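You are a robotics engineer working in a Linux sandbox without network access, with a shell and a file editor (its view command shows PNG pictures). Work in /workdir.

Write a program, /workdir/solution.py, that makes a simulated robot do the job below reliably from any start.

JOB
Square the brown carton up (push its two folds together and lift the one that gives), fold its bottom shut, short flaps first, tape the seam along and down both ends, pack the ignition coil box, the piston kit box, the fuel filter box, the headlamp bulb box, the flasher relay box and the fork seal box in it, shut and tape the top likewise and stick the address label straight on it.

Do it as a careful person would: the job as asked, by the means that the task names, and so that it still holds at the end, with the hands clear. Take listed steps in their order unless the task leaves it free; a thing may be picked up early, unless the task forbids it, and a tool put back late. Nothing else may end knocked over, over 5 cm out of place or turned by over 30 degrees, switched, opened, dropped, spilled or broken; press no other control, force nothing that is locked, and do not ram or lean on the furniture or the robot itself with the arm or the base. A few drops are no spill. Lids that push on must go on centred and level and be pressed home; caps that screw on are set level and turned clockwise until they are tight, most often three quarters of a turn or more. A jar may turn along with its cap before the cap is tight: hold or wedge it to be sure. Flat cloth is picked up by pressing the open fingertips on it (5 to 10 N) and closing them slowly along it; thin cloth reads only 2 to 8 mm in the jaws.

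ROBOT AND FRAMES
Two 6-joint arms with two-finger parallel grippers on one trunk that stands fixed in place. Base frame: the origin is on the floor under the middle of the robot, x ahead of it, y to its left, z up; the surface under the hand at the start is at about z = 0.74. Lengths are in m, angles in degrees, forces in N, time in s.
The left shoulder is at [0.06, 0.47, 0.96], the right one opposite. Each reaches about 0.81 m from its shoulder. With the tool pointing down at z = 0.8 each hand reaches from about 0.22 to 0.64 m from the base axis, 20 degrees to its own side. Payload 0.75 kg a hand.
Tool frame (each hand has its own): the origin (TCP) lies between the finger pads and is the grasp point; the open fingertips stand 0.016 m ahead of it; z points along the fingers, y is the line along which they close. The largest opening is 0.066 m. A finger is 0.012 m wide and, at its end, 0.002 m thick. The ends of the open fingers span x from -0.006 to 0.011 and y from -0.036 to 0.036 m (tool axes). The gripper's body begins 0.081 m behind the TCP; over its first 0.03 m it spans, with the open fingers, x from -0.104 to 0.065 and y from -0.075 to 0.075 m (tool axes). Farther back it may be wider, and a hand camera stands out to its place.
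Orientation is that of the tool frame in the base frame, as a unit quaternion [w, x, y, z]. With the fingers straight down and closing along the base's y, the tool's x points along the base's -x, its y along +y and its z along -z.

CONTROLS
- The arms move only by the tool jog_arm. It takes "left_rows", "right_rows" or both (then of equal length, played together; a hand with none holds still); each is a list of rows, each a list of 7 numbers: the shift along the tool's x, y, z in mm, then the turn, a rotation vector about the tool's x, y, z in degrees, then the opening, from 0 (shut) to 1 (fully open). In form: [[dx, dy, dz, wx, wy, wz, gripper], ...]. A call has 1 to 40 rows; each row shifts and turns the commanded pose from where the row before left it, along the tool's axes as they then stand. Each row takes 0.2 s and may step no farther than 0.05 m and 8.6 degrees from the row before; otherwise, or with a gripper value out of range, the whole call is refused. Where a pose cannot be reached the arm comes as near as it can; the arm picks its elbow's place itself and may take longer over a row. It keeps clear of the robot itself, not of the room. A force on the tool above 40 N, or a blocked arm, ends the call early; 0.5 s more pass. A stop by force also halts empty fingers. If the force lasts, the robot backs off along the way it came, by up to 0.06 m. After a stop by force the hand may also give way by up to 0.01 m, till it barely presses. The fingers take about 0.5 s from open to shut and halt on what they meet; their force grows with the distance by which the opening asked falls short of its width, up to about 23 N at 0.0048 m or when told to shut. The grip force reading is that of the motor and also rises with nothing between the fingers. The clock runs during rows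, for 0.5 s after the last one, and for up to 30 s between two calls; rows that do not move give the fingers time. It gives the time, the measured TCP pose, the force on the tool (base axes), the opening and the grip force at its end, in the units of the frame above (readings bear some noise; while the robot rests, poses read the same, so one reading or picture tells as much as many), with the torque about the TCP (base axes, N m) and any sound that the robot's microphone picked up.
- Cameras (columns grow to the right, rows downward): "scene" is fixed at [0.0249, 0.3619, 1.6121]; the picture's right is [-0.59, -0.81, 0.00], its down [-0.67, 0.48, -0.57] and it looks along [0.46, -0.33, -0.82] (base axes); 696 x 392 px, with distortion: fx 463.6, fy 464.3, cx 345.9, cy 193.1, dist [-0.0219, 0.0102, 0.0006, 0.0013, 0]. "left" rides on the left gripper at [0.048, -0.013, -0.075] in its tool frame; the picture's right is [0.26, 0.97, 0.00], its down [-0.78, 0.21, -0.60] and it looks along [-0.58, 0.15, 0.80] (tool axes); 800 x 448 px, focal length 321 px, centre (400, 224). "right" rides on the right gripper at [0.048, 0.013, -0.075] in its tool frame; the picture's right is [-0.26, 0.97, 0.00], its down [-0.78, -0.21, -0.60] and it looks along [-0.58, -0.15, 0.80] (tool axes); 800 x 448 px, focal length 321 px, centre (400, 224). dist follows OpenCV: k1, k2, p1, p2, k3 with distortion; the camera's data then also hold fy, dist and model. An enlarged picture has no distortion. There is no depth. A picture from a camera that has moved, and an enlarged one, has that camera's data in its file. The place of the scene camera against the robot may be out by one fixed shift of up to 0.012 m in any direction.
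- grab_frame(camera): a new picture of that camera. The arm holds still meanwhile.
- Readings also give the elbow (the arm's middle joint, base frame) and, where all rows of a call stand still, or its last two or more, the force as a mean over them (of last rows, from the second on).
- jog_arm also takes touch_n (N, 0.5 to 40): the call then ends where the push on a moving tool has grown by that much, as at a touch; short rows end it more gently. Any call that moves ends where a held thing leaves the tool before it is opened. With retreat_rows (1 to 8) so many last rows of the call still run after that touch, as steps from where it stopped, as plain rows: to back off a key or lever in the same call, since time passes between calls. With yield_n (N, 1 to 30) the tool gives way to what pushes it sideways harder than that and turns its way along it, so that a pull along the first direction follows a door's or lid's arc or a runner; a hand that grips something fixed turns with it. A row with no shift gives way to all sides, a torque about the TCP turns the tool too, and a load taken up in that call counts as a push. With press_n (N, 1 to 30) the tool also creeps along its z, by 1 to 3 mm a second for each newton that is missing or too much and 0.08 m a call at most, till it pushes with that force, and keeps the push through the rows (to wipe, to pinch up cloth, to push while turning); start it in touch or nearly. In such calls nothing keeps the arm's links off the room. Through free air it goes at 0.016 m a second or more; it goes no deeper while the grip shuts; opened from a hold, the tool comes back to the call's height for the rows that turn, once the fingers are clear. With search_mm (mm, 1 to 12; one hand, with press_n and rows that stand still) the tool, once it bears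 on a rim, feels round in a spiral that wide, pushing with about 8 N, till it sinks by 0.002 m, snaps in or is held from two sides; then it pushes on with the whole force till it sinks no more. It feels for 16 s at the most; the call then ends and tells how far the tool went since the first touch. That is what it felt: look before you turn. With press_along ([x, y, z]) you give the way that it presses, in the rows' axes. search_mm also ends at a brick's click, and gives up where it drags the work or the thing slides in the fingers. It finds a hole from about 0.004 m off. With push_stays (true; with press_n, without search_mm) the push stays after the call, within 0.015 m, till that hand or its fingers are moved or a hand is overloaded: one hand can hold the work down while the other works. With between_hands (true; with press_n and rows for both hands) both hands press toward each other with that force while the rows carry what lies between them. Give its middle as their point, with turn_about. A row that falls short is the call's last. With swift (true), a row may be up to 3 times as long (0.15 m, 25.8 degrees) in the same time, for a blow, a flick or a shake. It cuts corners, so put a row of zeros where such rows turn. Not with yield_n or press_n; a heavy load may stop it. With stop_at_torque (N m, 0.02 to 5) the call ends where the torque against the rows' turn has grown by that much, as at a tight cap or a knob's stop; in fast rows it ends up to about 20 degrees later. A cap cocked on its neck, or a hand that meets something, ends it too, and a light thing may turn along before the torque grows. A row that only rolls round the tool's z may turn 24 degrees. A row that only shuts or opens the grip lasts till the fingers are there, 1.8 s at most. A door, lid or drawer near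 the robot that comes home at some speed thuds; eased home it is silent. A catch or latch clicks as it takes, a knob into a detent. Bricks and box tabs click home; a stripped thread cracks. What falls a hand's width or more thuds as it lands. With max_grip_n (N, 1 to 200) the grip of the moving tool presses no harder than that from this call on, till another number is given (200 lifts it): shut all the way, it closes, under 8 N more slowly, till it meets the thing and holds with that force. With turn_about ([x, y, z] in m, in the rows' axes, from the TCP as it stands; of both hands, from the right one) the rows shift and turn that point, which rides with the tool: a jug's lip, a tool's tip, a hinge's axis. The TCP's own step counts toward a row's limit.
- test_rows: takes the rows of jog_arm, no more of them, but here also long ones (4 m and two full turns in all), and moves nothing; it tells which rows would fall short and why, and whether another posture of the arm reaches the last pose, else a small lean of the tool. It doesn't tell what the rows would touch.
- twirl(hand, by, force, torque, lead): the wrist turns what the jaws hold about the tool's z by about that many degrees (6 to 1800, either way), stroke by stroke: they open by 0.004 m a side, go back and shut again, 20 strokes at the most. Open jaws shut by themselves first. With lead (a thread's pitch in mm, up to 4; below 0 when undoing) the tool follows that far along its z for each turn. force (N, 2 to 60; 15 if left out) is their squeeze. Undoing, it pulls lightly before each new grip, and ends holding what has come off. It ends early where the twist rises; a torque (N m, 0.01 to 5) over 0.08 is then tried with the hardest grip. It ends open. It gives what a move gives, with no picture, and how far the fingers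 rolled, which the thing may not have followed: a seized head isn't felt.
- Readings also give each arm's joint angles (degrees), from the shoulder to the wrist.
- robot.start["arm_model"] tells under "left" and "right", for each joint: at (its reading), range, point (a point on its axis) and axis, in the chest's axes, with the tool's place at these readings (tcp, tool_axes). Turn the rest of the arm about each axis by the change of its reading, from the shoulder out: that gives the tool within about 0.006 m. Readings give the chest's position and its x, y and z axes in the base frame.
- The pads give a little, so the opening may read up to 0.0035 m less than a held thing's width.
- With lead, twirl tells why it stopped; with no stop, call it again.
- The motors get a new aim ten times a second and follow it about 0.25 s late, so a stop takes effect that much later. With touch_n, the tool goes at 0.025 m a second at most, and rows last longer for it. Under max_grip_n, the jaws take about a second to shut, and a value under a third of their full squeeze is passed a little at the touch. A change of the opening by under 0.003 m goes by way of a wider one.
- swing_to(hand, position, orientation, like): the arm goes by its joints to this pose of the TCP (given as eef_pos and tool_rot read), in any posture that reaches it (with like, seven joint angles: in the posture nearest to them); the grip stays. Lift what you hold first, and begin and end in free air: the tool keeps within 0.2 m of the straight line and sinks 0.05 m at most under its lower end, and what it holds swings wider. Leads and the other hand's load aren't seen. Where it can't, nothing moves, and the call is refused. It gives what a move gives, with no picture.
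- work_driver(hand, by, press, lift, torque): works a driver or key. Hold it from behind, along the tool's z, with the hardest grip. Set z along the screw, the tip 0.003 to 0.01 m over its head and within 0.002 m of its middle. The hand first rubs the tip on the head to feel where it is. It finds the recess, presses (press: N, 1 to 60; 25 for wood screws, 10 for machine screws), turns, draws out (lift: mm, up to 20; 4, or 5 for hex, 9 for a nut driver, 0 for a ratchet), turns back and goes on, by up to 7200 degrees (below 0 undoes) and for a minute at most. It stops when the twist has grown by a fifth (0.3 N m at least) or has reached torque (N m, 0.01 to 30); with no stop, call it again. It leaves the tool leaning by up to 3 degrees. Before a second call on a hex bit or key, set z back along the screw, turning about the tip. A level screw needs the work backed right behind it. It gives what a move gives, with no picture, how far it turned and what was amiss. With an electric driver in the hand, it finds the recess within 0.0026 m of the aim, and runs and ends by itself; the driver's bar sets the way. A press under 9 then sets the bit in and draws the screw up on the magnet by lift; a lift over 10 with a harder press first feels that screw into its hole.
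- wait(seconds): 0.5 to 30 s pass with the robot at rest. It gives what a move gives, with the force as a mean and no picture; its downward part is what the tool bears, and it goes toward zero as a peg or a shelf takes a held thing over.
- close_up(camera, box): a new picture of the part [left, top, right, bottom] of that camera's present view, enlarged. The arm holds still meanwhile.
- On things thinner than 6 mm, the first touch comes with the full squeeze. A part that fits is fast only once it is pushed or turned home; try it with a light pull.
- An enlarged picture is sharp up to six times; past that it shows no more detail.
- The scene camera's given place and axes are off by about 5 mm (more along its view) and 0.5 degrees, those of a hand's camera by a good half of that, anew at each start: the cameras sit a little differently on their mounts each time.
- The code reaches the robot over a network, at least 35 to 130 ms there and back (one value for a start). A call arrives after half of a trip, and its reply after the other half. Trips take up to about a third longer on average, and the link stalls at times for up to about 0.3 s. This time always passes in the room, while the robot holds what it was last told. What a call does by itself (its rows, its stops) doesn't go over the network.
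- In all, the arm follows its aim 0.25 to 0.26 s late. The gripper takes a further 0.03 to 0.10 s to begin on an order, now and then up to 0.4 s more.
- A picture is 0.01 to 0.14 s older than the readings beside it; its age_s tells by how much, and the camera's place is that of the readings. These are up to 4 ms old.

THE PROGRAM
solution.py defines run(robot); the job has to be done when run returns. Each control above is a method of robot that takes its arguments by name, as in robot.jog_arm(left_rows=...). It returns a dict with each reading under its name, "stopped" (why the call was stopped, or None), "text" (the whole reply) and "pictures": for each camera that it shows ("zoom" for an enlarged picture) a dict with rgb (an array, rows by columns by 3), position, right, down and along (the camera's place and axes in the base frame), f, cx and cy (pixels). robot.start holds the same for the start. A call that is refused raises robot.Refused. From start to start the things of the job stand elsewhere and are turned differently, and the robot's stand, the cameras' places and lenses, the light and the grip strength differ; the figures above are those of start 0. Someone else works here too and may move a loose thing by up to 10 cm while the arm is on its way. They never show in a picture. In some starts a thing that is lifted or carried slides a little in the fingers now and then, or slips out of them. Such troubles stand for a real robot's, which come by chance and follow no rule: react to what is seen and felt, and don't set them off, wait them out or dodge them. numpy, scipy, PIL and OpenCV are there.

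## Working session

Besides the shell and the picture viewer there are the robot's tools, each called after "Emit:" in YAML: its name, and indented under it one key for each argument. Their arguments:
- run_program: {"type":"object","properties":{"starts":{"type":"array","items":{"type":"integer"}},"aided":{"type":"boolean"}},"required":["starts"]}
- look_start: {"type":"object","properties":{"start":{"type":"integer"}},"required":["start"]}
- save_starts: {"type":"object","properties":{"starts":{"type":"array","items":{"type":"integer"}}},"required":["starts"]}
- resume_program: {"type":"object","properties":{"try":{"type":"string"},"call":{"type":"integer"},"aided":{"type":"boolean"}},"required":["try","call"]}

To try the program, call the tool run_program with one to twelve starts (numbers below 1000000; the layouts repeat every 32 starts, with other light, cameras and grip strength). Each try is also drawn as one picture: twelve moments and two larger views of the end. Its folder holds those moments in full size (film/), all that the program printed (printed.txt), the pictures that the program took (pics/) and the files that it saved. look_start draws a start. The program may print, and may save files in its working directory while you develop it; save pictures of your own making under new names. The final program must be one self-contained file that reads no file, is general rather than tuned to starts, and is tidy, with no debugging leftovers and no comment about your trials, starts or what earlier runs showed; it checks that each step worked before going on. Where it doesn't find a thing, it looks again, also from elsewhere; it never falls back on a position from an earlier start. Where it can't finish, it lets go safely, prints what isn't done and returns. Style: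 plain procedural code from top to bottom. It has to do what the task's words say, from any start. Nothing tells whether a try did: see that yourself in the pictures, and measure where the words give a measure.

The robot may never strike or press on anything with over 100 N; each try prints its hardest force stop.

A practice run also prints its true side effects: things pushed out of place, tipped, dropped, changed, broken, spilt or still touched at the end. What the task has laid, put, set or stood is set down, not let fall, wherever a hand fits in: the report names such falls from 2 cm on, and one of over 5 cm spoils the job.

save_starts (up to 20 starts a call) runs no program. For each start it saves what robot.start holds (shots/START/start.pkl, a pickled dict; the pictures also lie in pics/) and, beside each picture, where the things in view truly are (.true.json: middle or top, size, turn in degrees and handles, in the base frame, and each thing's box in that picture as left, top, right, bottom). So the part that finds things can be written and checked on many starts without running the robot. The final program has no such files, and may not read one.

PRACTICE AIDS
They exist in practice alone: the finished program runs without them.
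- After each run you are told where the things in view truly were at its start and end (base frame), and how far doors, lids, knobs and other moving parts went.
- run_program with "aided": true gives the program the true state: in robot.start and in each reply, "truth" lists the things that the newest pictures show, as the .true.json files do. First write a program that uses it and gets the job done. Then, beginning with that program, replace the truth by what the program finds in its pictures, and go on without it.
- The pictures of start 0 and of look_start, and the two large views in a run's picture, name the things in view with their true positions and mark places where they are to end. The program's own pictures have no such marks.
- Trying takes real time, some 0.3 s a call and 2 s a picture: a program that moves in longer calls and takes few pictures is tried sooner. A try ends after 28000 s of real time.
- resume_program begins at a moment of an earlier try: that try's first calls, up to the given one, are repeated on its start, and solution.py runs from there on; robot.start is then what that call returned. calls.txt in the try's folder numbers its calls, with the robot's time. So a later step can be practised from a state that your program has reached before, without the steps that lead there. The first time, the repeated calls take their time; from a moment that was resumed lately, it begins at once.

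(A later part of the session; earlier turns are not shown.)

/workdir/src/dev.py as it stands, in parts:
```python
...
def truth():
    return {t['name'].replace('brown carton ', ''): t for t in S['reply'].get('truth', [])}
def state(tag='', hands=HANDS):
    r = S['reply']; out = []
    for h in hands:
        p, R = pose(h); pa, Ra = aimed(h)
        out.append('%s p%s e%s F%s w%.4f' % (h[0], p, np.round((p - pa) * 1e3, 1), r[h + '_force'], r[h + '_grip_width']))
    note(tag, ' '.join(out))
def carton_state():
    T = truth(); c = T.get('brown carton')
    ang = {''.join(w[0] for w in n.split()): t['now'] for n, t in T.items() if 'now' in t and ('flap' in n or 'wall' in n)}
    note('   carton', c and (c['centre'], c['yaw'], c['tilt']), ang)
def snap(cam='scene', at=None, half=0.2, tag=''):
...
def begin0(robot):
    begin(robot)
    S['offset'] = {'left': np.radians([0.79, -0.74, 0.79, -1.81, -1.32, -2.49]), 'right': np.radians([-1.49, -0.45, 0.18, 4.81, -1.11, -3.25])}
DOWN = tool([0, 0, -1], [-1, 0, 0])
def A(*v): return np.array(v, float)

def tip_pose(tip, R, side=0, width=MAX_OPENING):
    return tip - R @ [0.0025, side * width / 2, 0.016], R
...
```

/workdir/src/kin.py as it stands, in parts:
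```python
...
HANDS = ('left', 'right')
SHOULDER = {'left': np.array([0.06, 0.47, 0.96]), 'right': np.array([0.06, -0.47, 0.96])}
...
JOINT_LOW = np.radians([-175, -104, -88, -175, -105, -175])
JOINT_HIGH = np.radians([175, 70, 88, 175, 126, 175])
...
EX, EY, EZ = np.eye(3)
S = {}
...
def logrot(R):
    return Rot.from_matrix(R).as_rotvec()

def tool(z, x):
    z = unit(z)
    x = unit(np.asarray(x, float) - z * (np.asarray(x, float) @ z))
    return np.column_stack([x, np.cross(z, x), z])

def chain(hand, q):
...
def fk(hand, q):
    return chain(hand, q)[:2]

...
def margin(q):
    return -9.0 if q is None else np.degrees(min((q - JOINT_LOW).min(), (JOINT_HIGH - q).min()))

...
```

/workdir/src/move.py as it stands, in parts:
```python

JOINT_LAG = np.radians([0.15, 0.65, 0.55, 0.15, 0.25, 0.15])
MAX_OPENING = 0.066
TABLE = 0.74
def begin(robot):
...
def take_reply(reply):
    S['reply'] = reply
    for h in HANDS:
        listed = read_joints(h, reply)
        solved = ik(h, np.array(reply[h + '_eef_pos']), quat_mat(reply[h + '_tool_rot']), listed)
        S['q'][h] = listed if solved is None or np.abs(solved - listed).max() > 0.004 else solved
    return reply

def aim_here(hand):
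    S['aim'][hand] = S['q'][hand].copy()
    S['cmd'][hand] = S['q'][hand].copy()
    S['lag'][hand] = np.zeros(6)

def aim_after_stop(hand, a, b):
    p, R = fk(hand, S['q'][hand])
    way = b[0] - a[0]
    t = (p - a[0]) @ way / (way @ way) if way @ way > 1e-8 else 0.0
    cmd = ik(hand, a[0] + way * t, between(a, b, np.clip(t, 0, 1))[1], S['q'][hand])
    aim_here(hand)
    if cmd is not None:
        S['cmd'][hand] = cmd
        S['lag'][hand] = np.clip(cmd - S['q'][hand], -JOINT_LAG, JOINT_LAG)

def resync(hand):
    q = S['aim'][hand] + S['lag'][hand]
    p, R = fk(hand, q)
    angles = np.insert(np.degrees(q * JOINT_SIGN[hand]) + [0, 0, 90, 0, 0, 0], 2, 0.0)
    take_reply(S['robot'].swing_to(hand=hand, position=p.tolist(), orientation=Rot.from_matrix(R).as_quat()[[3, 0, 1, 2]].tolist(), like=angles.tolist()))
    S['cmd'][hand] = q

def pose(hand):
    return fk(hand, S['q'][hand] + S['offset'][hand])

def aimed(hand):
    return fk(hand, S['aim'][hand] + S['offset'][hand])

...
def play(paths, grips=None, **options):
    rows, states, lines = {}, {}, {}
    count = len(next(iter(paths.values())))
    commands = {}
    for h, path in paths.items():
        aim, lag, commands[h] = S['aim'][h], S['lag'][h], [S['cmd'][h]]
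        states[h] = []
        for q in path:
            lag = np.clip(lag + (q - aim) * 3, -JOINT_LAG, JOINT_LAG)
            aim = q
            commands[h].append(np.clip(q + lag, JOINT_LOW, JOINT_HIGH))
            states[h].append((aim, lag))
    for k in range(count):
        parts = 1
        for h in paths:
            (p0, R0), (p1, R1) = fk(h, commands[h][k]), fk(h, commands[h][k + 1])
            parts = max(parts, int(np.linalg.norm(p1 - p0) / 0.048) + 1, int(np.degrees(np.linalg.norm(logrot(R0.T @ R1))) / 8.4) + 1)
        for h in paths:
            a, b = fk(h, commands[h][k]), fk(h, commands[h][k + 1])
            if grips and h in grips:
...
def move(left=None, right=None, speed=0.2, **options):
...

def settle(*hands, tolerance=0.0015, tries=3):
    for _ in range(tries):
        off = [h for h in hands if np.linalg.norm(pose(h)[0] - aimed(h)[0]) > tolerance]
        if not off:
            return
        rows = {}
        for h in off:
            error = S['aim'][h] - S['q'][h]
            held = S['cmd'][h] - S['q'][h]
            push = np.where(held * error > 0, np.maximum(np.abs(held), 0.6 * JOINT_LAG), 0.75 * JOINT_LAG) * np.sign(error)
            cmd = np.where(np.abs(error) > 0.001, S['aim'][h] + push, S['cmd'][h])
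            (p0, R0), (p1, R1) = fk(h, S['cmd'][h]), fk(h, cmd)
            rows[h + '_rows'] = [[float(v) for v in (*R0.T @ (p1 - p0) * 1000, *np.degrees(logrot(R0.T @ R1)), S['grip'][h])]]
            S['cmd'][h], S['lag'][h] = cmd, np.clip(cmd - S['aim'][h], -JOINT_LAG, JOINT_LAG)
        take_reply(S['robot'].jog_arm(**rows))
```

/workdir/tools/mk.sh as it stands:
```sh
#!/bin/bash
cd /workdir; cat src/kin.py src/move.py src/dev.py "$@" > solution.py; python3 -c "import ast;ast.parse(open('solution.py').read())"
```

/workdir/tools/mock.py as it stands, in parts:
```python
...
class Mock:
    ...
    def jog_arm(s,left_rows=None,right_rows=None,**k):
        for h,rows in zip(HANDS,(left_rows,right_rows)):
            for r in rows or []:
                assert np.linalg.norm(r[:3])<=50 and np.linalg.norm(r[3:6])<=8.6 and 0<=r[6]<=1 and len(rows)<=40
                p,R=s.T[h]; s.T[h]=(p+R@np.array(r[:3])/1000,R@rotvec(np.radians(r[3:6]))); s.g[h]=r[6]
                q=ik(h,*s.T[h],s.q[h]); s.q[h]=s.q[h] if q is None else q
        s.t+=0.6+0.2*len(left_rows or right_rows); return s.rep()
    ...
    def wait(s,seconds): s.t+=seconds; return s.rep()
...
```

View /workdir/start0/pics/000_scene.png

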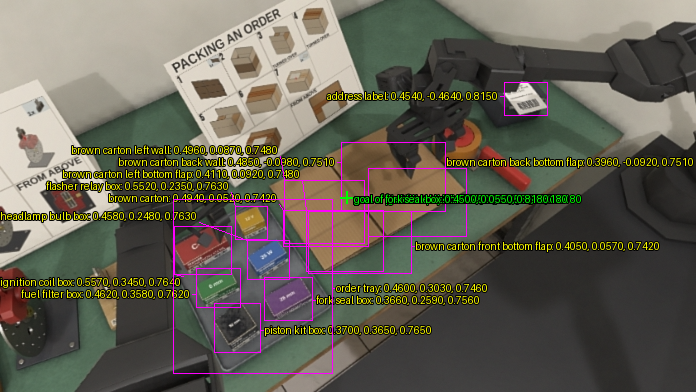

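```bash
cd /workdir; python3 - <<'E'
import json
d=json.load(open('shots/0/pics/000_scene.true.json'))
for k,v in d.items():
    if k!='things': print(k,v)
for t in d['things']:
    t=dict(t); t.pop('box',None); print(t)
E
ls runs; cat runs/008_start0/printed.txt | head -60; ls runs/008_start0 runs/008_start0/film
```

```text
time_s 0.0
{'name': 'brown carton', 'centre': [0.494, 0.052, 0.742], 'size': [0.22, 0.101, 0.004], 'yaw': -93.0, 'tilt': 0, 'foot_top_z': [0.74, 0.743]}
{'name': 'ignition coil box', 'centre': [0.557, 0.345, 0.764], 'size': [0.095, 0.05, 0.04], 'yaw': -90.0, 'tilt': 0, 'foot_top_z': [0.744, 0.784]}
{'name': 'brown carton inside', 'top': [0.45, 0.055, 0.818], 'size': [0.208, 0.138], 'yaw': -93.0}
{'name': 'piston kit box', 'centre': [0.37, 0.365, 0.765], 'size': [0.058, 0.055, 0.042], 'yaw': -88.0, 'tilt': 0, 'foot_top_z': [0.744, 0.786]}
{'name': 'fuel filter box', 'centre': [0.462, 0.358, 0.762], 'size': [0.07, 0.036, 0.036], 'yaw': -95.0, 'tilt': 0, 'foot_top_z': [0.744, 0.78]}
{'name': 'headlamp bulb box', 'centre': [0.458, 0.248, 0.763], 'size': [0.068, 0.038, 0.038], 'yaw': -89.0, 'tilt': 0, 'foot_top_z': [0.744, 0.782]}
{'name': 'flasher relay box', 'centre': [0.552, 0.235, 0.763], 'size': [0.05, 0.04, 0.038], 'yaw': -96.0, 'tilt': 0, 'foot_top_z': [0.744, 0.782]}
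{'name': 'fork seal box', 'centre': [0.366, 0.259, 0.756], 'size': [0.08, 0.044, 0.024], 'yaw': -94.0, 'tilt': 0, 'foot_top_z': [0.744, 0.768]}
{'name': 'address label', 'centre': [0.454, -0.464, 0.815], 'size': [0.076, 0.114, 0.0], 'yaw': -107.0, 'tilt': 0, 'foot_top_z': [0.814, 0.816]}
{'name': 'brown carton back bottom flap', 'centre': [0.396, -0.092, 0.751], 'handles': [[0.364, -0.126, 0.751]], 'moves': 'turns', 'axis': [-0.06, -1.0, 0.0], 'pivot': [0.434, -0.095, 0.751], 'now': 0.0, 'shut_open': [90.0, 0.0]}
{'name': 'order tray', 'centre': [0.46, 0.303, 0.746], 'size': [0.23, 0.3, 0.012], 'yaw': -92.0, 'tilt': 0, 'foot_top_z': [0.74, 0.752]}
{'name': 'brown carton front bottom flap', 'centre': [0.405, 0.057, 0.742], 'handles': [[0.378, 0.095, 0.742]], 'moves': 'turns', 'axis': [0.06, 1.0, 0.0], 'pivot': [0.444, 0.055, 0.742], 'now': 0.0, 'shut_open': [90.0, 0.0]}
{'name': 'brown carton left bottom flap', 'centre': [0.411, 0.092, 0.748], 'handles': [[0.38, 0.07, 0.749]], 'moves': 'turns', 'axis': [-0.06, -1.0, 0.03], 'pivot': [0.45, 0.09, 0.748], 'now': 0.0, 'shut_open': [90.0, 0.0]}
{'name': 'new pad pin', 'centre': [0.537, 0.508, 0.766], 'size': [0.012, 0.012, 0.063], 'yaw': 35.0, 'tilt': 90, 'foot_top_z': [0.76, 0.772]}
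{'name': 'brown carton back wall', 'centre': [0.485, -0.098, 0.751], 'moves': 'turns', 'axis': [-1.0, 0.06, 0.0], 'pivot': [0.478, -0.207, 0.749], 'now': 178.0, 'shut_open': [90.0, 0.0]}
{'name': 'brown carton left wall', 'centre': [0.496, 0.087, 0.748], 'moves': 'turns', 'axis': [-1.0, 0.06, 0.0], 'pivot': [0.492, 0.012, 0.749], 'now': 2.0, 'shut_open': [90.0, 0.0]}
003_start0
004_start0
005_start0
006_start0
006_start1
006_start3
006_start5
007_start0
008_start0
009_start0
009_start3
010_start0
010_start3
011_start0
2 above l p[0.492 0.102 0.813] e[-1.3  0.2 -3.4] F[-2.8, 4.0, -0.6] w0.0661 r p[ 0.48  -0.149  0.815] e[-0.3 -1.5 -0.7] F[-0.2, 0.4, 1.4] w0.0659
      cmd-q [-0.06  0.33 -0.6   0.08 -0.27 -0.33] lag [-0.15  0.65 -0.55  0.15 -0.25 -0.15]
      cmd-q [-0.03 -0.36 -0.19 -0.29 -0.13  0.07] lag [-0.15  0.65 -0.55  0.15 -0.25 -0.15]
      cmd-q [ 0.13  0.69  0.22 -0.73  0.19  0.65] lag [-0.15  0.65  0.55 -0.15 -0.25  0.15]
      cmd-q [ 0.04 -0.27 -0.02  0.04  0.06 -0.08] lag [-0.15  0.65  0.55 -0.15 -0.25  0.15]
4 synced l p[0.494 0.102 0.808] e[-0.1  0.  -7.8] F[-0.2, 0.3, 1.3] w0.0661 r p[ 0.478 -0.153  0.805] e[ -2.4  -4.8 -11.1] F[0.9, 0.9, 1.3] w0.0659
      cmd-q [-0.06 -0.08  0.19  0.13 -0.52  0.05] lag [-0.15  0.65  0.55  0.15 -0.25 -0.15]
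6 stopped stopped in row 2 (left hand): the force on the tool changed by as much as was asked; the commanded pose now li
6 touch l p[0.49  0.105 0.771] e[0. 0. 0.] F[-1.3, 0.7, 4.2] w0.0658
      cmd-q [-0.01 -0.15  0.3  -0.13 -0.43  0.15] lag [-0.01 -0.15  0.3  -0.13 -0.25  0.15]
      cmd-q [ 0.06  0.16  0.53 -0.19 -0.34  0.13] lag [-0.15  0.65  0.55 -0.15 -0.25  0.15]
8 stopped stopped in row 3 (right hand): the force on the tool changed by as much as was asked; the commanded pose now l
8 touch r p[ 0.481 -0.151  0.772] e[0. 0. 0.] F[-0.2, -1.0, 3.8] w0.0654
      cmd-q [ 0.1  -0.34  0.57  0.14  0.24 -0.04] lag [ 0.1  -0.34  0.55  0.14  0.24 -0.04]
9 pressed l p[0.491 0.105 0.771] e[0.1 0.  2.8] F[-3.1, 3.4, 6.9] w0.0658 r p[ 0.483 -0.15   0.772] e[1.6 0.5 3.2] F[-3.0, -3.0, 8.4] w0.0660
12 slid l p[0.371 0.108 0.771] e[5.1 2.9 2.6] F[4.5, -4.7, 0.1] w0.0662 r p[ 0.363 -0.15   0.771] e[6.3 0.7 2.6] F[4.5, 3.4, 2.0] w0.0659
13 up l p[0.365 0.107 0.867] e[-0.5  1.8 -2.1] F[0.0, 0.6, -2.4] w0.0662 r p[ 0.357 -0.149  0.867] e[ 0.6  1.7 -1.3] F[-1.1, 0.1, -2.0] w0.0660
      cmd-q [-0.09 -0.79 -0.79 -0.54  0.14  0.72] lag [-0.15 -0.65 -0.55 -0.15  0.25  0.15]
      cmd-q [-0.11 -0.82 -0.62  0.07  0.24  0.12] lag [-0.15 -0.65 -0.55 -0.15  0.25  0.15]
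      cmd-q [-0.04 -0.81 -0.51  0.66  0.5  -0.75] lag [ 0.15 -0.65 -0.55  0.15  0.25 -0.15]
      cmd-q [-0.02 -0.76 -0.52 -0.17  0.05  0.01] lag [ 0.15 -0.65 -0.55  0.15  0.25 -0.15]
15    carton ([0.381, 0.052, 0.742], -94.0, 0) {'lw': 2.0, 'bw': 178.0, 'lbf': 0.0, 'bbf': 0.0, 'fbf': 0.1, 'ltf': 0.0, 'btf': 0.0}
18 above l p[0.387 0.178 0.848] e[-2.5  2.9 -8. ] F[-3.5, 2.0, 0.1] w0.0662 r p[ 0.363 -0.198  0.859] e[-3.  -2.9 -7.1] F[2.7, 1.0, 0.0] w0.0660
20 near l p[0.385 0.181 0.768] e[-4.8  5.5 -7.8] F[0.4, -0.6, 1.6] w0.0662 r p[ 0.361 -0.199  0.78 ] e[-5.6 -4.4 -6.1] F[0.5, 0.5, 1.1] w0.0660
22 settled l p[0.389 0.175 0.776] e[-0.4 -0.5  0.1] F[-0.9, 0.0, -1.7] w0.0662 r p[ 0.365 -0.197  0.785] e[-1.6 -2.2 -1.7] F[3.6, 2.3, -2.2] w0.0660
24 stopped stopped in row 5 (left hand): the force on the tool changed by as much as was asked; the commanded pose now li
24 touch l l p[0.389 0.176 0.758] e[0. 0. 0.] F[0.4, -1.6, 3.1] w0.0655
26 stopped stopped in row 4 (right hand): the force on the tool changed by as much as was asked; the commanded pose now l
26 touch r r p[ 0.36  -0.201  0.768] e[0. 0. 0.] F[2.1, 0.2, 0.3] w0.0653
tip [ 0.355 -0.227  0.742]
27 low l p[0.388 0.176 0.758] e[-1.9  1.3  0.5] F[0.9, -1.0, 0.1] w0.0659 r p[ 0.362 -0.199  0.768] e[-4.5 -4.4 -0.4] F[-6.3, -5.8, 5.6] w0.0660
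29 push l p[0.39  0.173 0.759] e[1.1 8.6 0.6] F[-5.2, 6.7, 6.1] w0.0659 r p[ 0.366 -0.194  0.767] e[ -1.1 -14.9  -1. ] F[-8.0, -13.6, 13.1] w0.0660
29    carton ([0.381, 0.052, 0.742], -94.0, 0) {'lw': 2.0, 'bw': 178.0, 'lbf': 0.0, 'ltf': 0.0, 'bbf': 0.0, 'btf': 0.0}
30 arc 10 l p[0.391 0.171 0.758] e[1.8 8.1 0.2] F[-3.1, 5.9, 4.9] w0.0660 r p[ 0.362 -0.181  0.79 ] e[-5.7 -4.1 -2.6] F[3.0, 2.3, -3.1] w0.0660
30    carton ([0.381, 0.052, 0.742], -94.0, 0) {'lw': 2.0, 'bw': 178.0, 'lbf': 0.0, 'ltf': 0.0, 'bbf': 0.0, 'btf': 0.0}
33 arc 30 l p[0.388 0.162 0.759] e[-0.  10.3 -1.2] F[1.0, 2.8, 3.1] w0.0653 r p[ 0.362 -0.179  0.839] e[-5.5 -2.8 -2.1] F[3.6, 2.1, -2.6] w0.0660
33    carton ([0.381, 0.048, 0.742], -93.0, 0) {'lw': 2.0, 'lbf': 0.0, 'ltf': 0.0, 'bw': 178.0, 'bbf': 0.0, 'fbf': 0.1, 'ftf': 0.0}
35 arc 60 l p[0.382 0.125 0.764] e[-3.9  3.4 -2.3] F[2.4, -1.2, 0.4] w0.0658 r p[ 0.364 -0.169  0.893] e[-4.5 -3.  -4. ] F[2.9, 1.0, -1.5] w0.0660
35    carton ([0.37, 0.006, 0.742], -87.0, 0) {'lw': 2.0, 'ltf': 0.0, 'lbf': 0.0, 'ftf': 0.0, 'bw': 178.0, 'fbf': 0.1, 'bbf': 0.0}
37 arc 90 l p[0.38  0.081 0.772] e[-2.8  3.5 -2.7] F[-0.4, 0.0, 1.9] w0.0658 r p[ 0.366 -0.154  0.916] e[-3.4 -2.6 -2.4] F[0.0, 0.6, 1.9] w0.0660
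37    carton ([0.37, -0.011, 0.742], -86.0, 0) {'lw': 2.0, 'ltf': 0.0, 'lbf': 0.0, 'ftf': 0.0, 'fbf': 0.1, 'bw': 178.0, 'bbf': 0.0}
40 release l p[0.38  0.081 0.772] e[-2.9  3.4 -2.8] F[-0.6, 0.6, 3.0] w0.0658 r p[ 0.36  -0.214  0.975] e[-1.6 -0.5 -0.5] F[-0.5, 0.2, -3.4] w0.0660
40    carton ([0.37, -0.011, 0.742], -86.0, 0) {'lw': 2.0, 'ltf': 0.0, 'lbf': 0.0, 'ftf': 0.0, 'fbf': 0.1, 'bw': 178.0, 'bbf': 0.0}
46    carton ([0.37, -0.011, 0.742], -86.0, 0) {'lw': 2.0, 'ltf': 0.0, 'lbf': 0.0, 'ftf': 0.0, 'fbf': 0.1, 'bw': 178.0}
runs/008_start0:
calls.txt
film
film.png
pics
printed.txt
s01_.jpg
s02_.jpg
s03_.jpg
s04_.jpg
s05_.jpg
s06_.jpg
s07_.jpg
solution.py

runs/008_start0/film:
00_0s.png
01_6s.png
02_12s.png
03_12s.png
04_15s.png
05_20s.png
06_26s.png
07_33s.png
08_40s.png
09_40s.png
10_46s.png
11_46s.png
```

```bash
cd /workdir; cat exp/e4.py; ls tools; cat tools/lag3.py 2>/dev/null | head -60; ls runs/011_start0; head -30 runs/011_start0/calls.txt | cut -c1-200
```

```text
def run(robot):
    begin0(robot)
    rng = np.random.default_rng(3); log = []
    JOINT_LAG[:] = 1e-6
    move(left=(A(0.35, 0.35, 1.0), DOWN), right=(A(0.35, -0.35, 1.0), DOWN))
    for h in HANDS: resync(h)
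    for k in range(110):
        paths = {}
        for h in HANDS:
            s = np.sign(SHOULDER[h][1])
            while True:
                q = S['aim'][h] + rng.choice([-1, 1], 6) * np.radians(rng.uniform(1, 3, 6) * [4, 4, 5, 9, 8, 9])
                p, R = fk(h, q)
                if margin(q) > 3 and 0.22 < p[0] < 0.52 and 0.11 < s * p[1] < 0.45 and 0.89 < p[2] < 1.15 and R[2, 2] < 0.1 and q[4] > 0.25 and p[2] + R[2, 2] * -0.1 > 0.97: break
            paths[h] = [S['aim'][h] + (q - S['aim'][h]) * (i + 1) / 5 for i in range(5)]
        prev = dict(S['aim'])
        ok = play(paths)
        log.append((ok, prev, dict(S['q']), dict(S['cmd']), {h: S['reply'][h + '_force'] for h in HANDS}))
    pickle.dump(log, open('lag.pkl', 'wb'))
ba0.py
fit0.py
kin0.py
lag.py
lag2.py
lag3.py
lag4.py
lag5.py
mk.sh
mock.py
montage.py
out.sh
show.sh
import sys; sys.path.insert(0,'src')
from kin import *
from scipy.optimize import least_squares
np.set_printoptions(precision=2,suppress=True,linewidth=200)
img=np.full((6*150,4*400,3),255,np.uint8)
for a,run in enumerate(['009_start0','009_start3']):
  L=pickle.load(open(f'runs/{run}/lag.pkl','rb'))
  for b,h in enumerate(HANDS):
    for seg in range(3):
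        l=L[seg*37:(seg+1)*37]
        q=np.degrees([e[1][h] for e in l]); c=np.degrees([l[0][1][h]]+[e[2][h] for e in l[1:]])
        out=[]
        for j in range(6):
            res=lambda x: q[1:,j]-(c[1:,j]-np.clip(c[1:,j]-q[:-1,j],x[1]-x[0],x[1]+x[0]))
            s=least_squares(res,[0.3,0],loss='soft_l1',f_scale=0.1); out.append([*s.x,np.sqrt(np.mean(s.fun**2))])
            for k in range(1,37):
                x=int(400*(2*a+b)+200+np.clip(c[k,j]-q[k-1,j],-4,4)*48); y=int(150*j+75-(c[k,j]-q[k,j])*60)
                cv2.circle(img,(x,y),2,[(255,0,0),(0,150,0),(0,0,255)][seg],-1 if l[k][0]>0.1 else 1)
            cv2.line(img,(0,150*j+75),(1600,150*j+75),(180,180,180))
        o=np.array(out).T; print(run,h,seg,'d',o[0],'b',o[1],'rms',o[2])
cv2.imwrite('view/a.png',img)
calls.txt
film
film.png
lag.pkl
pics
printed.txt
solution.py
1 2.4 s jog_arm
2 3.2 s swing_to
3 4.1 s swing_to
4 6.7 s jog_arm
5 8.3 s jog_arm
6 9.9 s jog_arm
7 11.6 s jog_arm
8 14.2 s jog_arm
9 15.8 s jog_arm
10 18.5 s jog_arm
11 20.1 s jog_arm
12 23.0 s jog_arm
13 24.6 s jog_arm
14 26.3 s jog_arm
15 28.0 s jog_arm
16 30.7 s jog_arm
17 32.3 s jog_arm
18 35.4 s jog_arm
19 37.3 s jog_arm
20 39.7 s jog_arm
21 41.5 s jog_arm
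22 42.3 s jog_arm
23 43.8 s jog_arm
24 46.5 s jog_arm
25 49.1 s jog_arm
26 50.7 s jog_arm
27 52.3 s jog_arm
28 54.9 s jog_arm
29 56.6 s jog_arm
30 58.2 s jog_arm
```

```bash
cd /workdir; cat > exp/e5.py <<'E'

def run(robot):
    begin(robot)
    rng = np.random.default_rng(3); log = []
    JOINT_LAG[:] = 1e-6
    move(left=(A(0.38, 0.25, 1.02), DOWN), right=(A(0.38, -0.25, 1.02), DOWN))
    for k in range(80):
        if k % 10 == 0:
            for h in HANDS: resync(h)
        paths = {}
        for h in HANDS:
            s = np.sign(SHOULDER[h][1])
            while True:
                q = S['aim'][h] + rng.choice([-1, 1], 6) * np.radians(rng.uniform(1, 3, 6) * [3, 4, 5, 7, 7, 7])
                p, R = fk(h, q)
                if margin(q) > 8 and 0.26 < p[0] < 0.5 and 0.12 < s * p[1] < 0.36 and 0.9 < p[2] < 1.12 and R[2, 2] < -0.3 and q[4] > 0.4 and abs(q[3]) < 1.3 and s * R[1, 2] < 0.3: break
            paths[h] = [S['aim'][h] + (q - S['aim'][h]) * (i + 1) / 5 for i in range(5)]
        prev = dict(S['q'])
        ok = play(paths)
        log.append((ok, prev, dict(S['q']), dict(S['cmd']), {h: S['reply'][h + '_force'] for h in HANDS}))
        if not ok:
            for h in HANDS: resync(h)
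    pickle.dump(log, open('lag.pkl', 'wb'))
E
tools/mk.sh exp/e5.py; timeout 100 python3 tools/mock.py
```

```text
mock ok, t=136
```

Emit:
run_program:
  starts: [0,3]
  aided: true

```text
start 0: the program ran to its end; ended at 155 s after 99 calls; force stops 0; side effects: none; picture: runs/012_start0/film.png
truly, at the start (base frame, m): brown carton middle [0.494, 0.052, 0.742], turned -93.0 degrees; ignition coil box middle [0.557, 0.345, 0.764], turned -90.0 degrees; brown carton inside top [0.45, 0.055, 0.818], turned -93.0 degrees; piston kit box middle [0.37, 0.365, 0.765], turned -88.0 degrees; fuel filter box middle [0.462, 0.358, 0.762], turned -95.0 degrees; headlamp bulb box middle [0.458, 0.248, 0.763], turned -89.0 degrees; flasher relay box middle [0.552, 0.235, 0.763], turned -96.0 degrees; fork seal box middle [0.366, 0.259, 0.756], turned -94.0 degrees; address label middle [0.454, -0.464, 0.815], turned -107.0 degrees; brown carton back bottom flap middle [0.396, -0.092, 0.751], turned to 0.0 degrees (shut 90.0, open 0.0); order tray middle [0.46, 0.303, 0.746], turned -92.0 degrees; brown carton front bottom flap middle [0.405, 0.057, 0.742], turned to 0.0 degrees (shut 90.0, open 0.0); brown carton left bottom flap middle [0.411, 0.092, 0.748], turned to 0.0 degrees (shut 90.0, open 0.0); new pad pin middle [0.537, 0.508, 0.766], turned 35.0 degrees; brown carton back wall middle [0.485, -0.098, 0.751], turned to 178.0 degrees (shut 90.0, open 0.0); brown carton left wall middle [0.496, 0.087, 0.748], turned to 2.0 degrees (shut 90.0, open 0.0)
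truly, at the end (base frame, m): brown carton middle [0.494, 0.052, 0.742], turned -93.0 degrees; ignition coil box middle [0.557, 0.345, 0.764], turned -90.0 degrees; brown carton inside top [0.45, 0.055, 0.818], turned -93.0 degrees; piston kit box middle [0.37, 0.365, 0.765], turned -88.0 degrees; fuel filter box middle [0.462, 0.358, 0.762], turned -95.0 degrees; headlamp bulb box middle [0.458, 0.248, 0.763], turned -89.0 degrees; flasher relay box middle [0.552, 0.235, 0.763], turned -96.0 degrees; fork seal box middle [0.366, 0.259, 0.756], turned -94.0 degrees; address label middle [0.454, -0.464, 0.815], turned -107.0 degrees; brown carton back bottom flap middle [0.396, -0.092, 0.751], turned to 0.0 degrees (shut 90.0, open 0.0); red tape gun middle [0.425, -0.278, 0.769], turned 3.0 degrees; brown carton right wall middle [0.483, -0.133, 0.744], turned to 2.0 degrees (shut 90.0, open 0.0); brown carton back wall middle [0.485, -0.098, 0.751], turned to 178.0 degrees (shut 90.0, open 0.0); brown carton front bottom flap middle [0.405, 0.057, 0.742], turned to 0.0 degrees (shut 90.0, open 0.0); brown carton back top flap middle [0.574, -0.103, 0.751], turned to 0.0 degrees (shut 90.0, open 0.0); order tray middle [0.46, 0.303, 0.746], turned -92.0 degrees
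truly, parts that move: brown carton back bottom flap turns from 90 (shut) to 0 (open) degrees: 0 at the start, 0 to 0 on the way, 0 at the end; brown carton front bottom flap turns from 90 (shut) to 0 (open) degrees: 0 at the start, 0 to 0 on the way, 0 at the end; brown carton left bottom flap turns from 90 (shut) to 0 (open) degrees: 0 at the start, 0 to 0 on the way, 0 at the end; brown carton back wall turns from 90 (shut) to 0 (open) degrees: 178 at the start, 178 to 178 on the way, 178 at the end; brown carton left wall turns from 90 (shut) to 0 (open) degrees: 2 at the start, 2 to 2 on the way, 2 at the end; brown carton back top flap turns from 90 (shut) to 0 (open) degrees: 0 at the start, 0 to 0 on the way, 0 at the end; brown carton left top flap turns from 90 (shut) to 0 (open) degrees: 0 at the start, 0 to 0 on the way, 0 at the end; brown carton front top flap turns from 90 (shut) to 0 (open) degrees: 0 at the start, 0 to 0 on the way, 0 at the end
91 stopped stopped in row 4 (right hand): the arm was blocked (upper arm on something outside); the commanded pose is now

start 3: the program ran to its end; ended at 150 s after 99 calls; force stops 0; side effects: none; picture: runs/012_start3/film.png
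truly, at the start (base frame, m): brown carton middle [0.426, 0.034, 0.742], turned -91.0 degrees; ignition coil box middle [0.537, 0.35, 0.764], turned -94.0 degrees; brown carton inside top [0.382, 0.035, 0.818], turned -91.0 degrees; piston kit box middle [0.353, 0.382, 0.765], turned -92.0 degrees; fuel filter box middle [0.444, 0.37, 0.762], turned -99.0 degrees; headlamp bulb box middle [0.433, 0.26, 0.763], turned -93.0 degrees; flasher relay box middle [0.526, 0.241, 0.763], turned -100.0 degrees; fork seal box middle [0.342, 0.276, 0.756], turned -98.0 degrees; address label middle [0.415, -0.481, 0.815], turned -84.0 degrees; brown carton back bottom flap middle [0.334, -0.113, 0.751], turned to 0.0 degrees (shut 90.0, open 0.0); brown carton right bottom flap middle [0.337, -0.149, 0.744], turned to -0.0 degrees (shut 90.0, open 0.0); brown carton front bottom flap middle [0.338, 0.036, 0.742], turned to 0.0 degrees (shut 90.0, open 0.0); brown carton left bottom flap middle [0.342, 0.071, 0.748], turned to 0.0 degrees (shut 90.0, open 0.0); brown carton back wall middle [0.423, -0.116, 0.751], turned to 178.0 degrees (shut 90.0, open 0.0); order tray middle [0.438, 0.315, 0.746], turned -96.0 degrees; new pad pin middle [0.537, 0.508, 0.766], turned 35.0 degrees
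truly, at the end (base frame, m): brown carton middle [0.426, 0.034, 0.742], turned -91.0 degrees; ignition coil box middle [0.537, 0.35, 0.764], turned -94.0 degrees; brown carton inside top [0.382, 0.035, 0.818], turned -91.0 degrees; piston kit box middle [0.353, 0.382, 0.765], turned -92.0 degrees; fuel filter box middle [0.444, 0.37, 0.762], turned -99.0 degrees; headlamp bulb box middle [0.433, 0.26, 0.763], turned -93.0 degrees; flasher relay box middle [0.526, 0.241, 0.763], turned -100.0 degrees; fork seal box middle [0.342, 0.276, 0.756], turned -98.0 degrees; address label middle [0.415, -0.481, 0.815], turned -84.0 degrees; brown carton right bottom flap middle [0.337, -0.149, 0.744], turned to -0.0 degrees (shut 90.0, open 0.0); brown carton back bottom flap middle [0.334, -0.113, 0.751], turned to 0.0 degrees (shut 90.0, open 0.0); brown carton back wall middle [0.423, -0.116, 0.751], turned to 178.0 degrees (shut 90.0, open 0.0); red tape gun middle [0.424, -0.328, 0.769], turned 0.0 degrees; order tray middle [0.438, 0.315, 0.746], turned -96.0 degrees; brown carton back top flap middle [0.512, -0.118, 0.751], turned to 0.0 degrees (shut 90.0, open 0.0); new pad pin middle [0.537, 0.508, 0.766], turned 35.0 degrees
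truly, parts that move: brown carton back bottom flap turns from 90 (shut) to 0 (open) degrees: 0 at the start, 0 to 0 on the way, 0 at the end; brown carton right bottom flap turns from 90 (shut) to 0 (open) degrees: -0 at the start, -0 to -0 on the way, -0 at the end; brown carton front bottom flap turns from 90 (shut) to 0 (open) degrees: 0 at the start, 0 to 0 on the way, 0 at the end; brown carton left bottom flap turns from 90 (shut) to 0 (open) degrees: 0 at the start, 0 to 0 on the way, 0 at the end; brown carton back wall turns from 90 (shut) to 0 (open) degrees: 178 at the start, 178 to 178 on the way, 178 at the end; brown carton left wall turns from 90 (shut) to 0 (open) degrees: 2 at the start, 2 to 2 on the way, 2 at the end; brown carton back top flap turns from 90 (shut) to 0 (open) degrees: 0 at the start, 0 to 0 on the way, 0 at the end; brown carton left top flap turns from 90 (shut) to 0 (open) degrees: 0 at the start, 0 to 0 on the way, 0 at the end
88 stopped stopped in row 5 (right hand): the arm was blocked (upper arm on something outside); the commanded pose is now
```

```bash
cd /workdir; cat > tools/lag6.py <<'E'
import sys; sys.path.insert(0,'src')
from kin import *
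from scipy.optimize import least_squares
np.set_printoptions(precision=2,suppress=True,linewidth=200)
def levers(h,q):
    p,R,pts,ax=chain(h,q)
    return np.array([[np.cross(x-pts[j],-EZ)@ax[j] if k>=(0 if j<2 else 1 if j<3 else 2) else 0 for k,x in enumerate((pts[2],pts[3],p))]+[np.cross(R[:,0],-EZ)@ax[j]] for j in range(6)])
img=np.full((6*150,4*400,3),255,np.uint8)
for a,run in enumerate(['012_start0','012_start3']):
  L=pickle.load(open(f'runs/{run}/lag.pkl','rb'))
  for k,e in enumerate(L):
      if not e[0]:
          p,R,pts,ax=chain('right',e[2]['right']); print('stop',k,np.degrees(e[2]['right']),'cmd before',np.degrees(L[k-1][3]['right']),'elbow',pts[2],'p',p)
  L=[e for e in L if e[0]]
  for b,h in enumerate(HANDS):
    q=np.array([e[2][h] for e in L]); q0=np.array([e[1][h] for e in L]); c=np.array([e[3][h] for e in L])
    G=np.array([levers(h,x) for x in q]); y=np.degrees(c-q); s=np.sign(q-q0)
    for j in range(6):
        g=G[:,j,:3].sum(1)*(0.5)
        X=np.column_stack([np.ones(len(y)),g,s[:,j],s[:,j]*np.abs(g)]) if j not in(0,5) else np.column_stack([np.ones(len(y)),s[:,j]])
        r=least_squares(lambda x:X@x-y[:,j],np.zeros(X.shape[1]),loss='soft_l1',f_scale=0.1)
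        print(run,h,j+1,r.x,'rms %.2f'%np.sqrt(np.mean(r.fun**2)),'g %.2f..%.2f'%(g.min(),g.max()))
        for k in range(len(y)):
            x=int(400*(2*a+b)+k*5); yy=int(150*j+75-y[k,j]*50)
            cv2.circle(img,(x,yy),2,(255,0,0) if s[k,j]>0 else (0,0,255),-1)
        cv2.line(img,(0,150*j+75),(1600,150*j+75),(180,180,180))
cv2.imwrite('view/a.png',img)
E
python3 tools/lag6.py
```

```text
stop 45 [ 58.83 -33.4   48.43 -51.8   42.18  -6.06] cmd before [ 57.48 -36.06  43.74 -63.82  48.23  -9.08] elbow [ 0.   -0.57  1.24] p [ 0.3  -0.27  1.05]
012_start0 left 1 [0.02 0.13] rms 0.12 g 0.00..0.00
012_start0 left 2 [ 0.22 -2.36  0.29  0.82] rms 0.15 g 0.18..0.56
012_start0 left 3 [-0.16 -0.87  0.58 -0.26] rms 0.22 g 0.16..0.36
012_start0 left 4 [-0.04 -4.11  0.24  0.42] rms 0.19 g -0.07..0.07
012_start0 left 5 [-0.05 -2.51  0.22  2.51] rms 0.17 g -0.08..0.07
012_start0 left 6 [0.03 0.16] rms 0.25 g -0.00..0.00
012_start0 right 1 [0.01 0.14] rms 0.19 g 0.00..0.00
012_start0 right 2 [ 0.   -1.71  0.22  0.9 ] rms 0.27 g 0.14..0.48
012_start0 right 3 [-0.14 -1.11  0.56 -0.16] rms 0.16 g 0.23..0.37
012_start0 right 4 [ 0.04 -4.64  0.28  0.72] rms 0.26 g -0.03..0.08
012_start0 right 5 [-0.01 -3.64  0.28 -0.84] rms 0.20 g -0.05..0.07
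012_start0 right 6 [0.11 0.16] rms 0.33 g -0.00..0.00
stop 45 [ 58.75 -34.67  49.84 -49.45  40.51  -2.98] cmd before [ 57.48 -36.06  43.74 -63.82  48.23  -9.08] elbow [-0.   -0.57  1.24] p [ 0.3  -0.27  1.04]
012_start3 left 1 [0.   0.17] rms 0.19 g 0.00..0.00
012_start3 left 2 [-0.07 -1.73  0.11  1.43] rms 0.27 g 0.19..0.56
012_start3 left 3 [-0.11 -1.24  0.55 -0.41] rms 0.28 g 0.16..0.36
012_start3 left 4 [-0.   -4.62  0.25  0.17] rms 0.22 g -0.08..0.08
012_start3 left 5 [ 0.03 -0.12  0.32 -1.78] rms 0.25 g -0.08..0.07
012_start3 left 6 [-0.07  0.29] rms 0.35 g -0.00..0.00
012_start3 right 1 [-0.01  0.15] rms 0.26 g 0.00..0.00
012_start3 right 2 [-0.16 -1.44  0.26  0.99] rms 0.23 g 0.14..0.49
012_start3 right 3 [-0.18 -0.79  0.54 -0.17] rms 0.28 g 0.23..0.37
012_start3 right 4 [ 0.01 -4.53  0.33 -0.88] rms 0.27 g -0.03..0.08
012_start3 right 5 [-0.07 -3.47  0.3  -1.36] rms 0.27 g -0.05..0.07
012_start3 right 6 [0.03 0.21] rms 0.39 g -0.00..0.00
```

View /workdir/view/a.png

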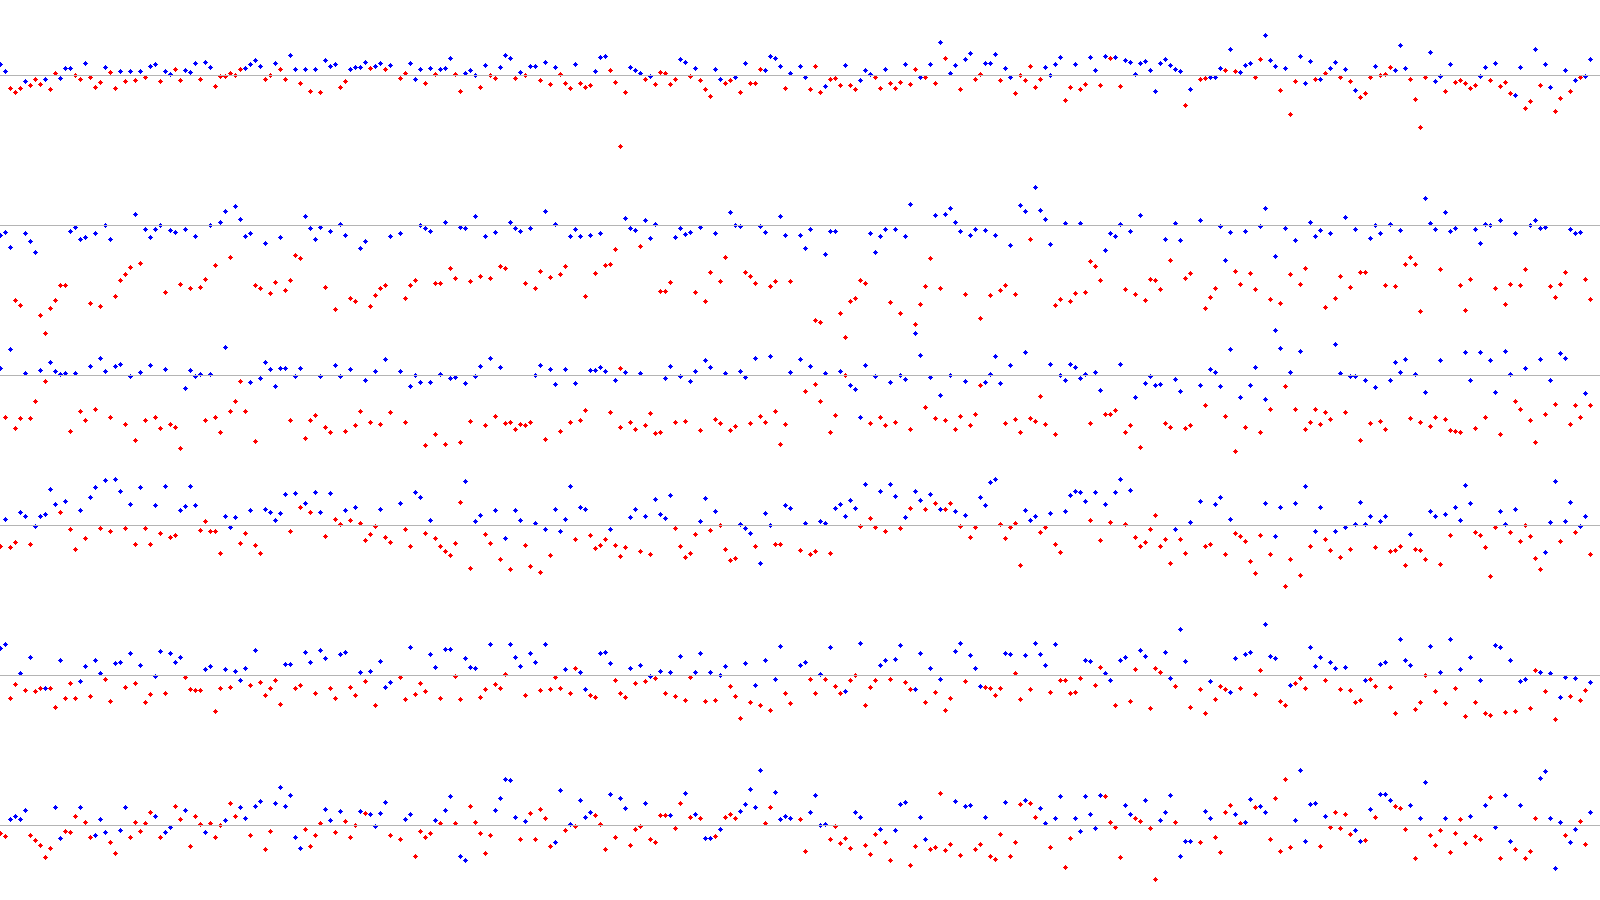

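```bash
cd /workdir; python3 - <<'E'
s=open('src/move.py').read()
s=s.replace("JOINT_LAG = np.radians([0.15, 0.65, 0.55, 0.15, 0.25, 0.15])\n","")
s=s.replace('''def aim_here(hand):
    S['aim'][hand] = S['q'][hand].copy()
    S['cmd'][hand] = S['q'][hand].copy()
    S['lag'][hand] = np.zeros(6)
''','''def sag_and_friction(hand, q):
    p, R, points, axes = chain(hand, q)
    lever = lambda x: np.einsum('ij,ij->i', np.cross(x - points, -EZ), axes)
    g = 0.5 * (lever(points[2]) * [0, 1, 0, 0, 0, 0] + lever(points[3]) + lever(p))
    sag = g * [0, -1.8, -1.0, -4.5, -3.2, 0] - [0, 0, 0.15, 0, 0, 0]
    return np.radians(sag), np.radians([0.15, 0.22 + abs(g[1]), 0.48, 0.27, 0.28, 0.2])

def aim_here(hand):
    S['aim'][hand] = S['q'][hand].copy()
    S['cmd'][hand] = S['q'][hand].copy()
    S['lag'][hand] = np.zeros(6)
''')
s=s.replace('''        S['lag'][hand] = np.clip(cmd - S['q'][hand], -JOINT_LAG, JOINT_LAG)
''','''        sag, friction = sag_and_friction(hand, cmd)
        S['lag'][hand] = np.clip(cmd - S['q'][hand] - sag, -friction, friction)
''')
s=s.replace("q = S['aim'][hand] + S['lag'][hand]\n","q = S['aim'][hand] + S['lag'][hand] + sag_and_friction(hand, S['aim'][hand])[0]\n")
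s=s.replace('''            lag = np.clip(lag + (q - aim) * 3, -JOINT_LAG, JOINT_LAG)
            aim = q
            commands[h].append(np.clip(q + lag, JOINT_LOW, JOINT_HIGH))
''','''            sag, friction = sag_and_friction(h, q)
            lag = np.clip(lag + (q - aim) * 3, -friction, friction)
            aim = q
            commands[h].append(np.clip(q + lag + sag, JOINT_LOW, JOINT_HIGH))
''')
i=s.index('def settle')
s=s[:i]+'''def settle(*hands, tolerance=0.0015, tries=3):
    for _ in range(tries):
        off = [h for h in hands if np.linalg.norm(pose(h)[0] - aimed(h)[0]) > tolerance]
        if not off:
            return
        rows = {}
        for h in off:
            sag, friction = sag_and_friction(h, S['aim'][h])
            error = S['aim'][h] - S['q'][h]
            held = S['cmd'][h] - S['q'][h] - sag
            push = np.where(held * error > 0, np.maximum(np.abs(held), 0.7 * friction), 0.85 * friction) * np.sign(error)
            cmd = np.where(np.abs(error) > 0.001, S['aim'][h] + sag + push, S['cmd'][h])
            (p0, R0), (p1, R1) = fk(h, S['cmd'][h]), fk(h, cmd)
            rows[h + '_rows'] = [[float(v) for v in (*R0.T @ (p1 - p0) * 1000, *np.degrees(logrot(R0.T @ R1)), S['grip'][h])]]
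            S['cmd'][h], S['lag'][h] = cmd, np.clip(cmd - S['aim'][h] - sag, -friction, friction)
        take_reply(S['robot'].jog_arm(**rows))
'''
open('src/move.py','w').write(s)
E
cat > exp/e6.py <<'E'

def frame():
    c = truth()['brown carton']; yaw = np.radians(c['yaw']); u = A(np.cos(yaw), np.sin(yaw), 0)
    return A(*c['centre'][:2], 0.74), u, np.cross(EZ, u)
def run(robot):
    begin0(robot)
    c, u, v = frame()
    RL = tool([0.35, 0, -1], [-1, 0, 0]); RR = RL
    pl, pr = c - u * 0.05, c + u * 0.2
    for h in HANDS: resync(h)
    move(left=tip_pose(pl + EZ * 0.06, RL), right=tip_pose(pr + EZ * 0.06, RR)); state('above')
    for h, p in (('left', pl), ('right', pr)):
        move(**{h: tip_pose(p + EZ * 0.025, RL)}); state('near')
        move(**{h: tip_pose(p - EZ * 0.01, RL)}, speed=0.02, touch_n=3); state('touch', [h])
    P = {h: pose(h) for h in HANDS}
    d = A(-0.125, 0.0, -0.003)
    move(**{h: (P[h][0] - EZ * 0.003, P[h][1]) for h in HANDS}, speed=0.02); state('pressed')
    move(**{h: (P[h][0] + d, P[h][1]) for h in HANDS}, speed=0.05); state('slid')
    move(**{h: (P[h][0] + d + EZ * 0.1, P[h][1]) for h in HANDS}); state('up')
    snap(); carton_state()
    c, u, v = frame()
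    lf = c - u * 0.112; hinge = c + u * 0.11; rf = c + u * 0.263
    tl = lambda th: tool(u * np.sin(np.radians(th)) - EZ * np.cos(np.radians(th)), -u)
    tr = lambda th: tool(-u * np.sin(np.radians(th)) - EZ * np.cos(np.radians(th)), -v)
    side = int(np.sign(tr(20)[:, 1] @ u))
    L = lambda d, z, th=0: tip_pose(lf + u * d + EZ * z, tl(th))
    Rr = lambda p, th=20: tip_pose(p, tr(th), side)
    move(left=L(-0.014, 0.1), right=Rr(rf + u * 0.01 + EZ * 0.1)); state('above')
    move(left=L(-0.014, 0.02), right=Rr(rf + u * 0.01 + EZ * 0.02)); state('near')
    move(left=L(-0.014, 0.005), right=Rr(rf + u * 0.01 + EZ * 0.005), speed=0.03); state('low')
    settle('left', 'right'); state('settled')
    move(left=L(-0.004, 0.005), right=Rr(rf - u * 0.002 + EZ * 0.005), speed=0.02); state('push'); snap(at=hinge, half=0.25); carton_state()
    move(left=L(-0.003, 0.005), right=Rr(rf - u * 0.006 + EZ * 0.005), speed=0.02); state('push'); snap(at=rf, half=0.1); carton_state()
    for a0, a1 in ((0, 10), (10, 30), (30, 60), (60, 90)):
        As = np.radians(np.linspace(a0, a1, 5)[1:]); shift = lambda a: 0.1 * (1 - np.cos(a))
        move(right=[Rr(hinge + u * shift(a) + 0.145 * (u * np.cos(a) + EZ * np.sin(a)) + u * 0.004 * np.sin(a) + EZ * 0.004 * np.cos(a), 20 + np.degrees(a) * 0.3) for a in As],
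             left=[L(-0.003 + shift(a), 0.005 + 0.02 * (a / 1.57) ** 2, max(0, np.degrees(a) - 25) * 0.75) for a in As], speed=0.05)
        state('arc %d' % a1); snap(at=hinge, half=0.25); carton_state()
    p, R = pose('right'); move(right=[(p + u * 0.03, R), (p + u * 0.06 + EZ * 0.06, R)], speed=0.05); state('release'); snap(at=hinge, half=0.25); carton_state()
    take_reply(robot.wait(seconds=5)); carton_state()
E
tools/mk.sh exp/e6.py; timeout 100 python3 tools/mock.py
```

```text
mock ok, t=40
```

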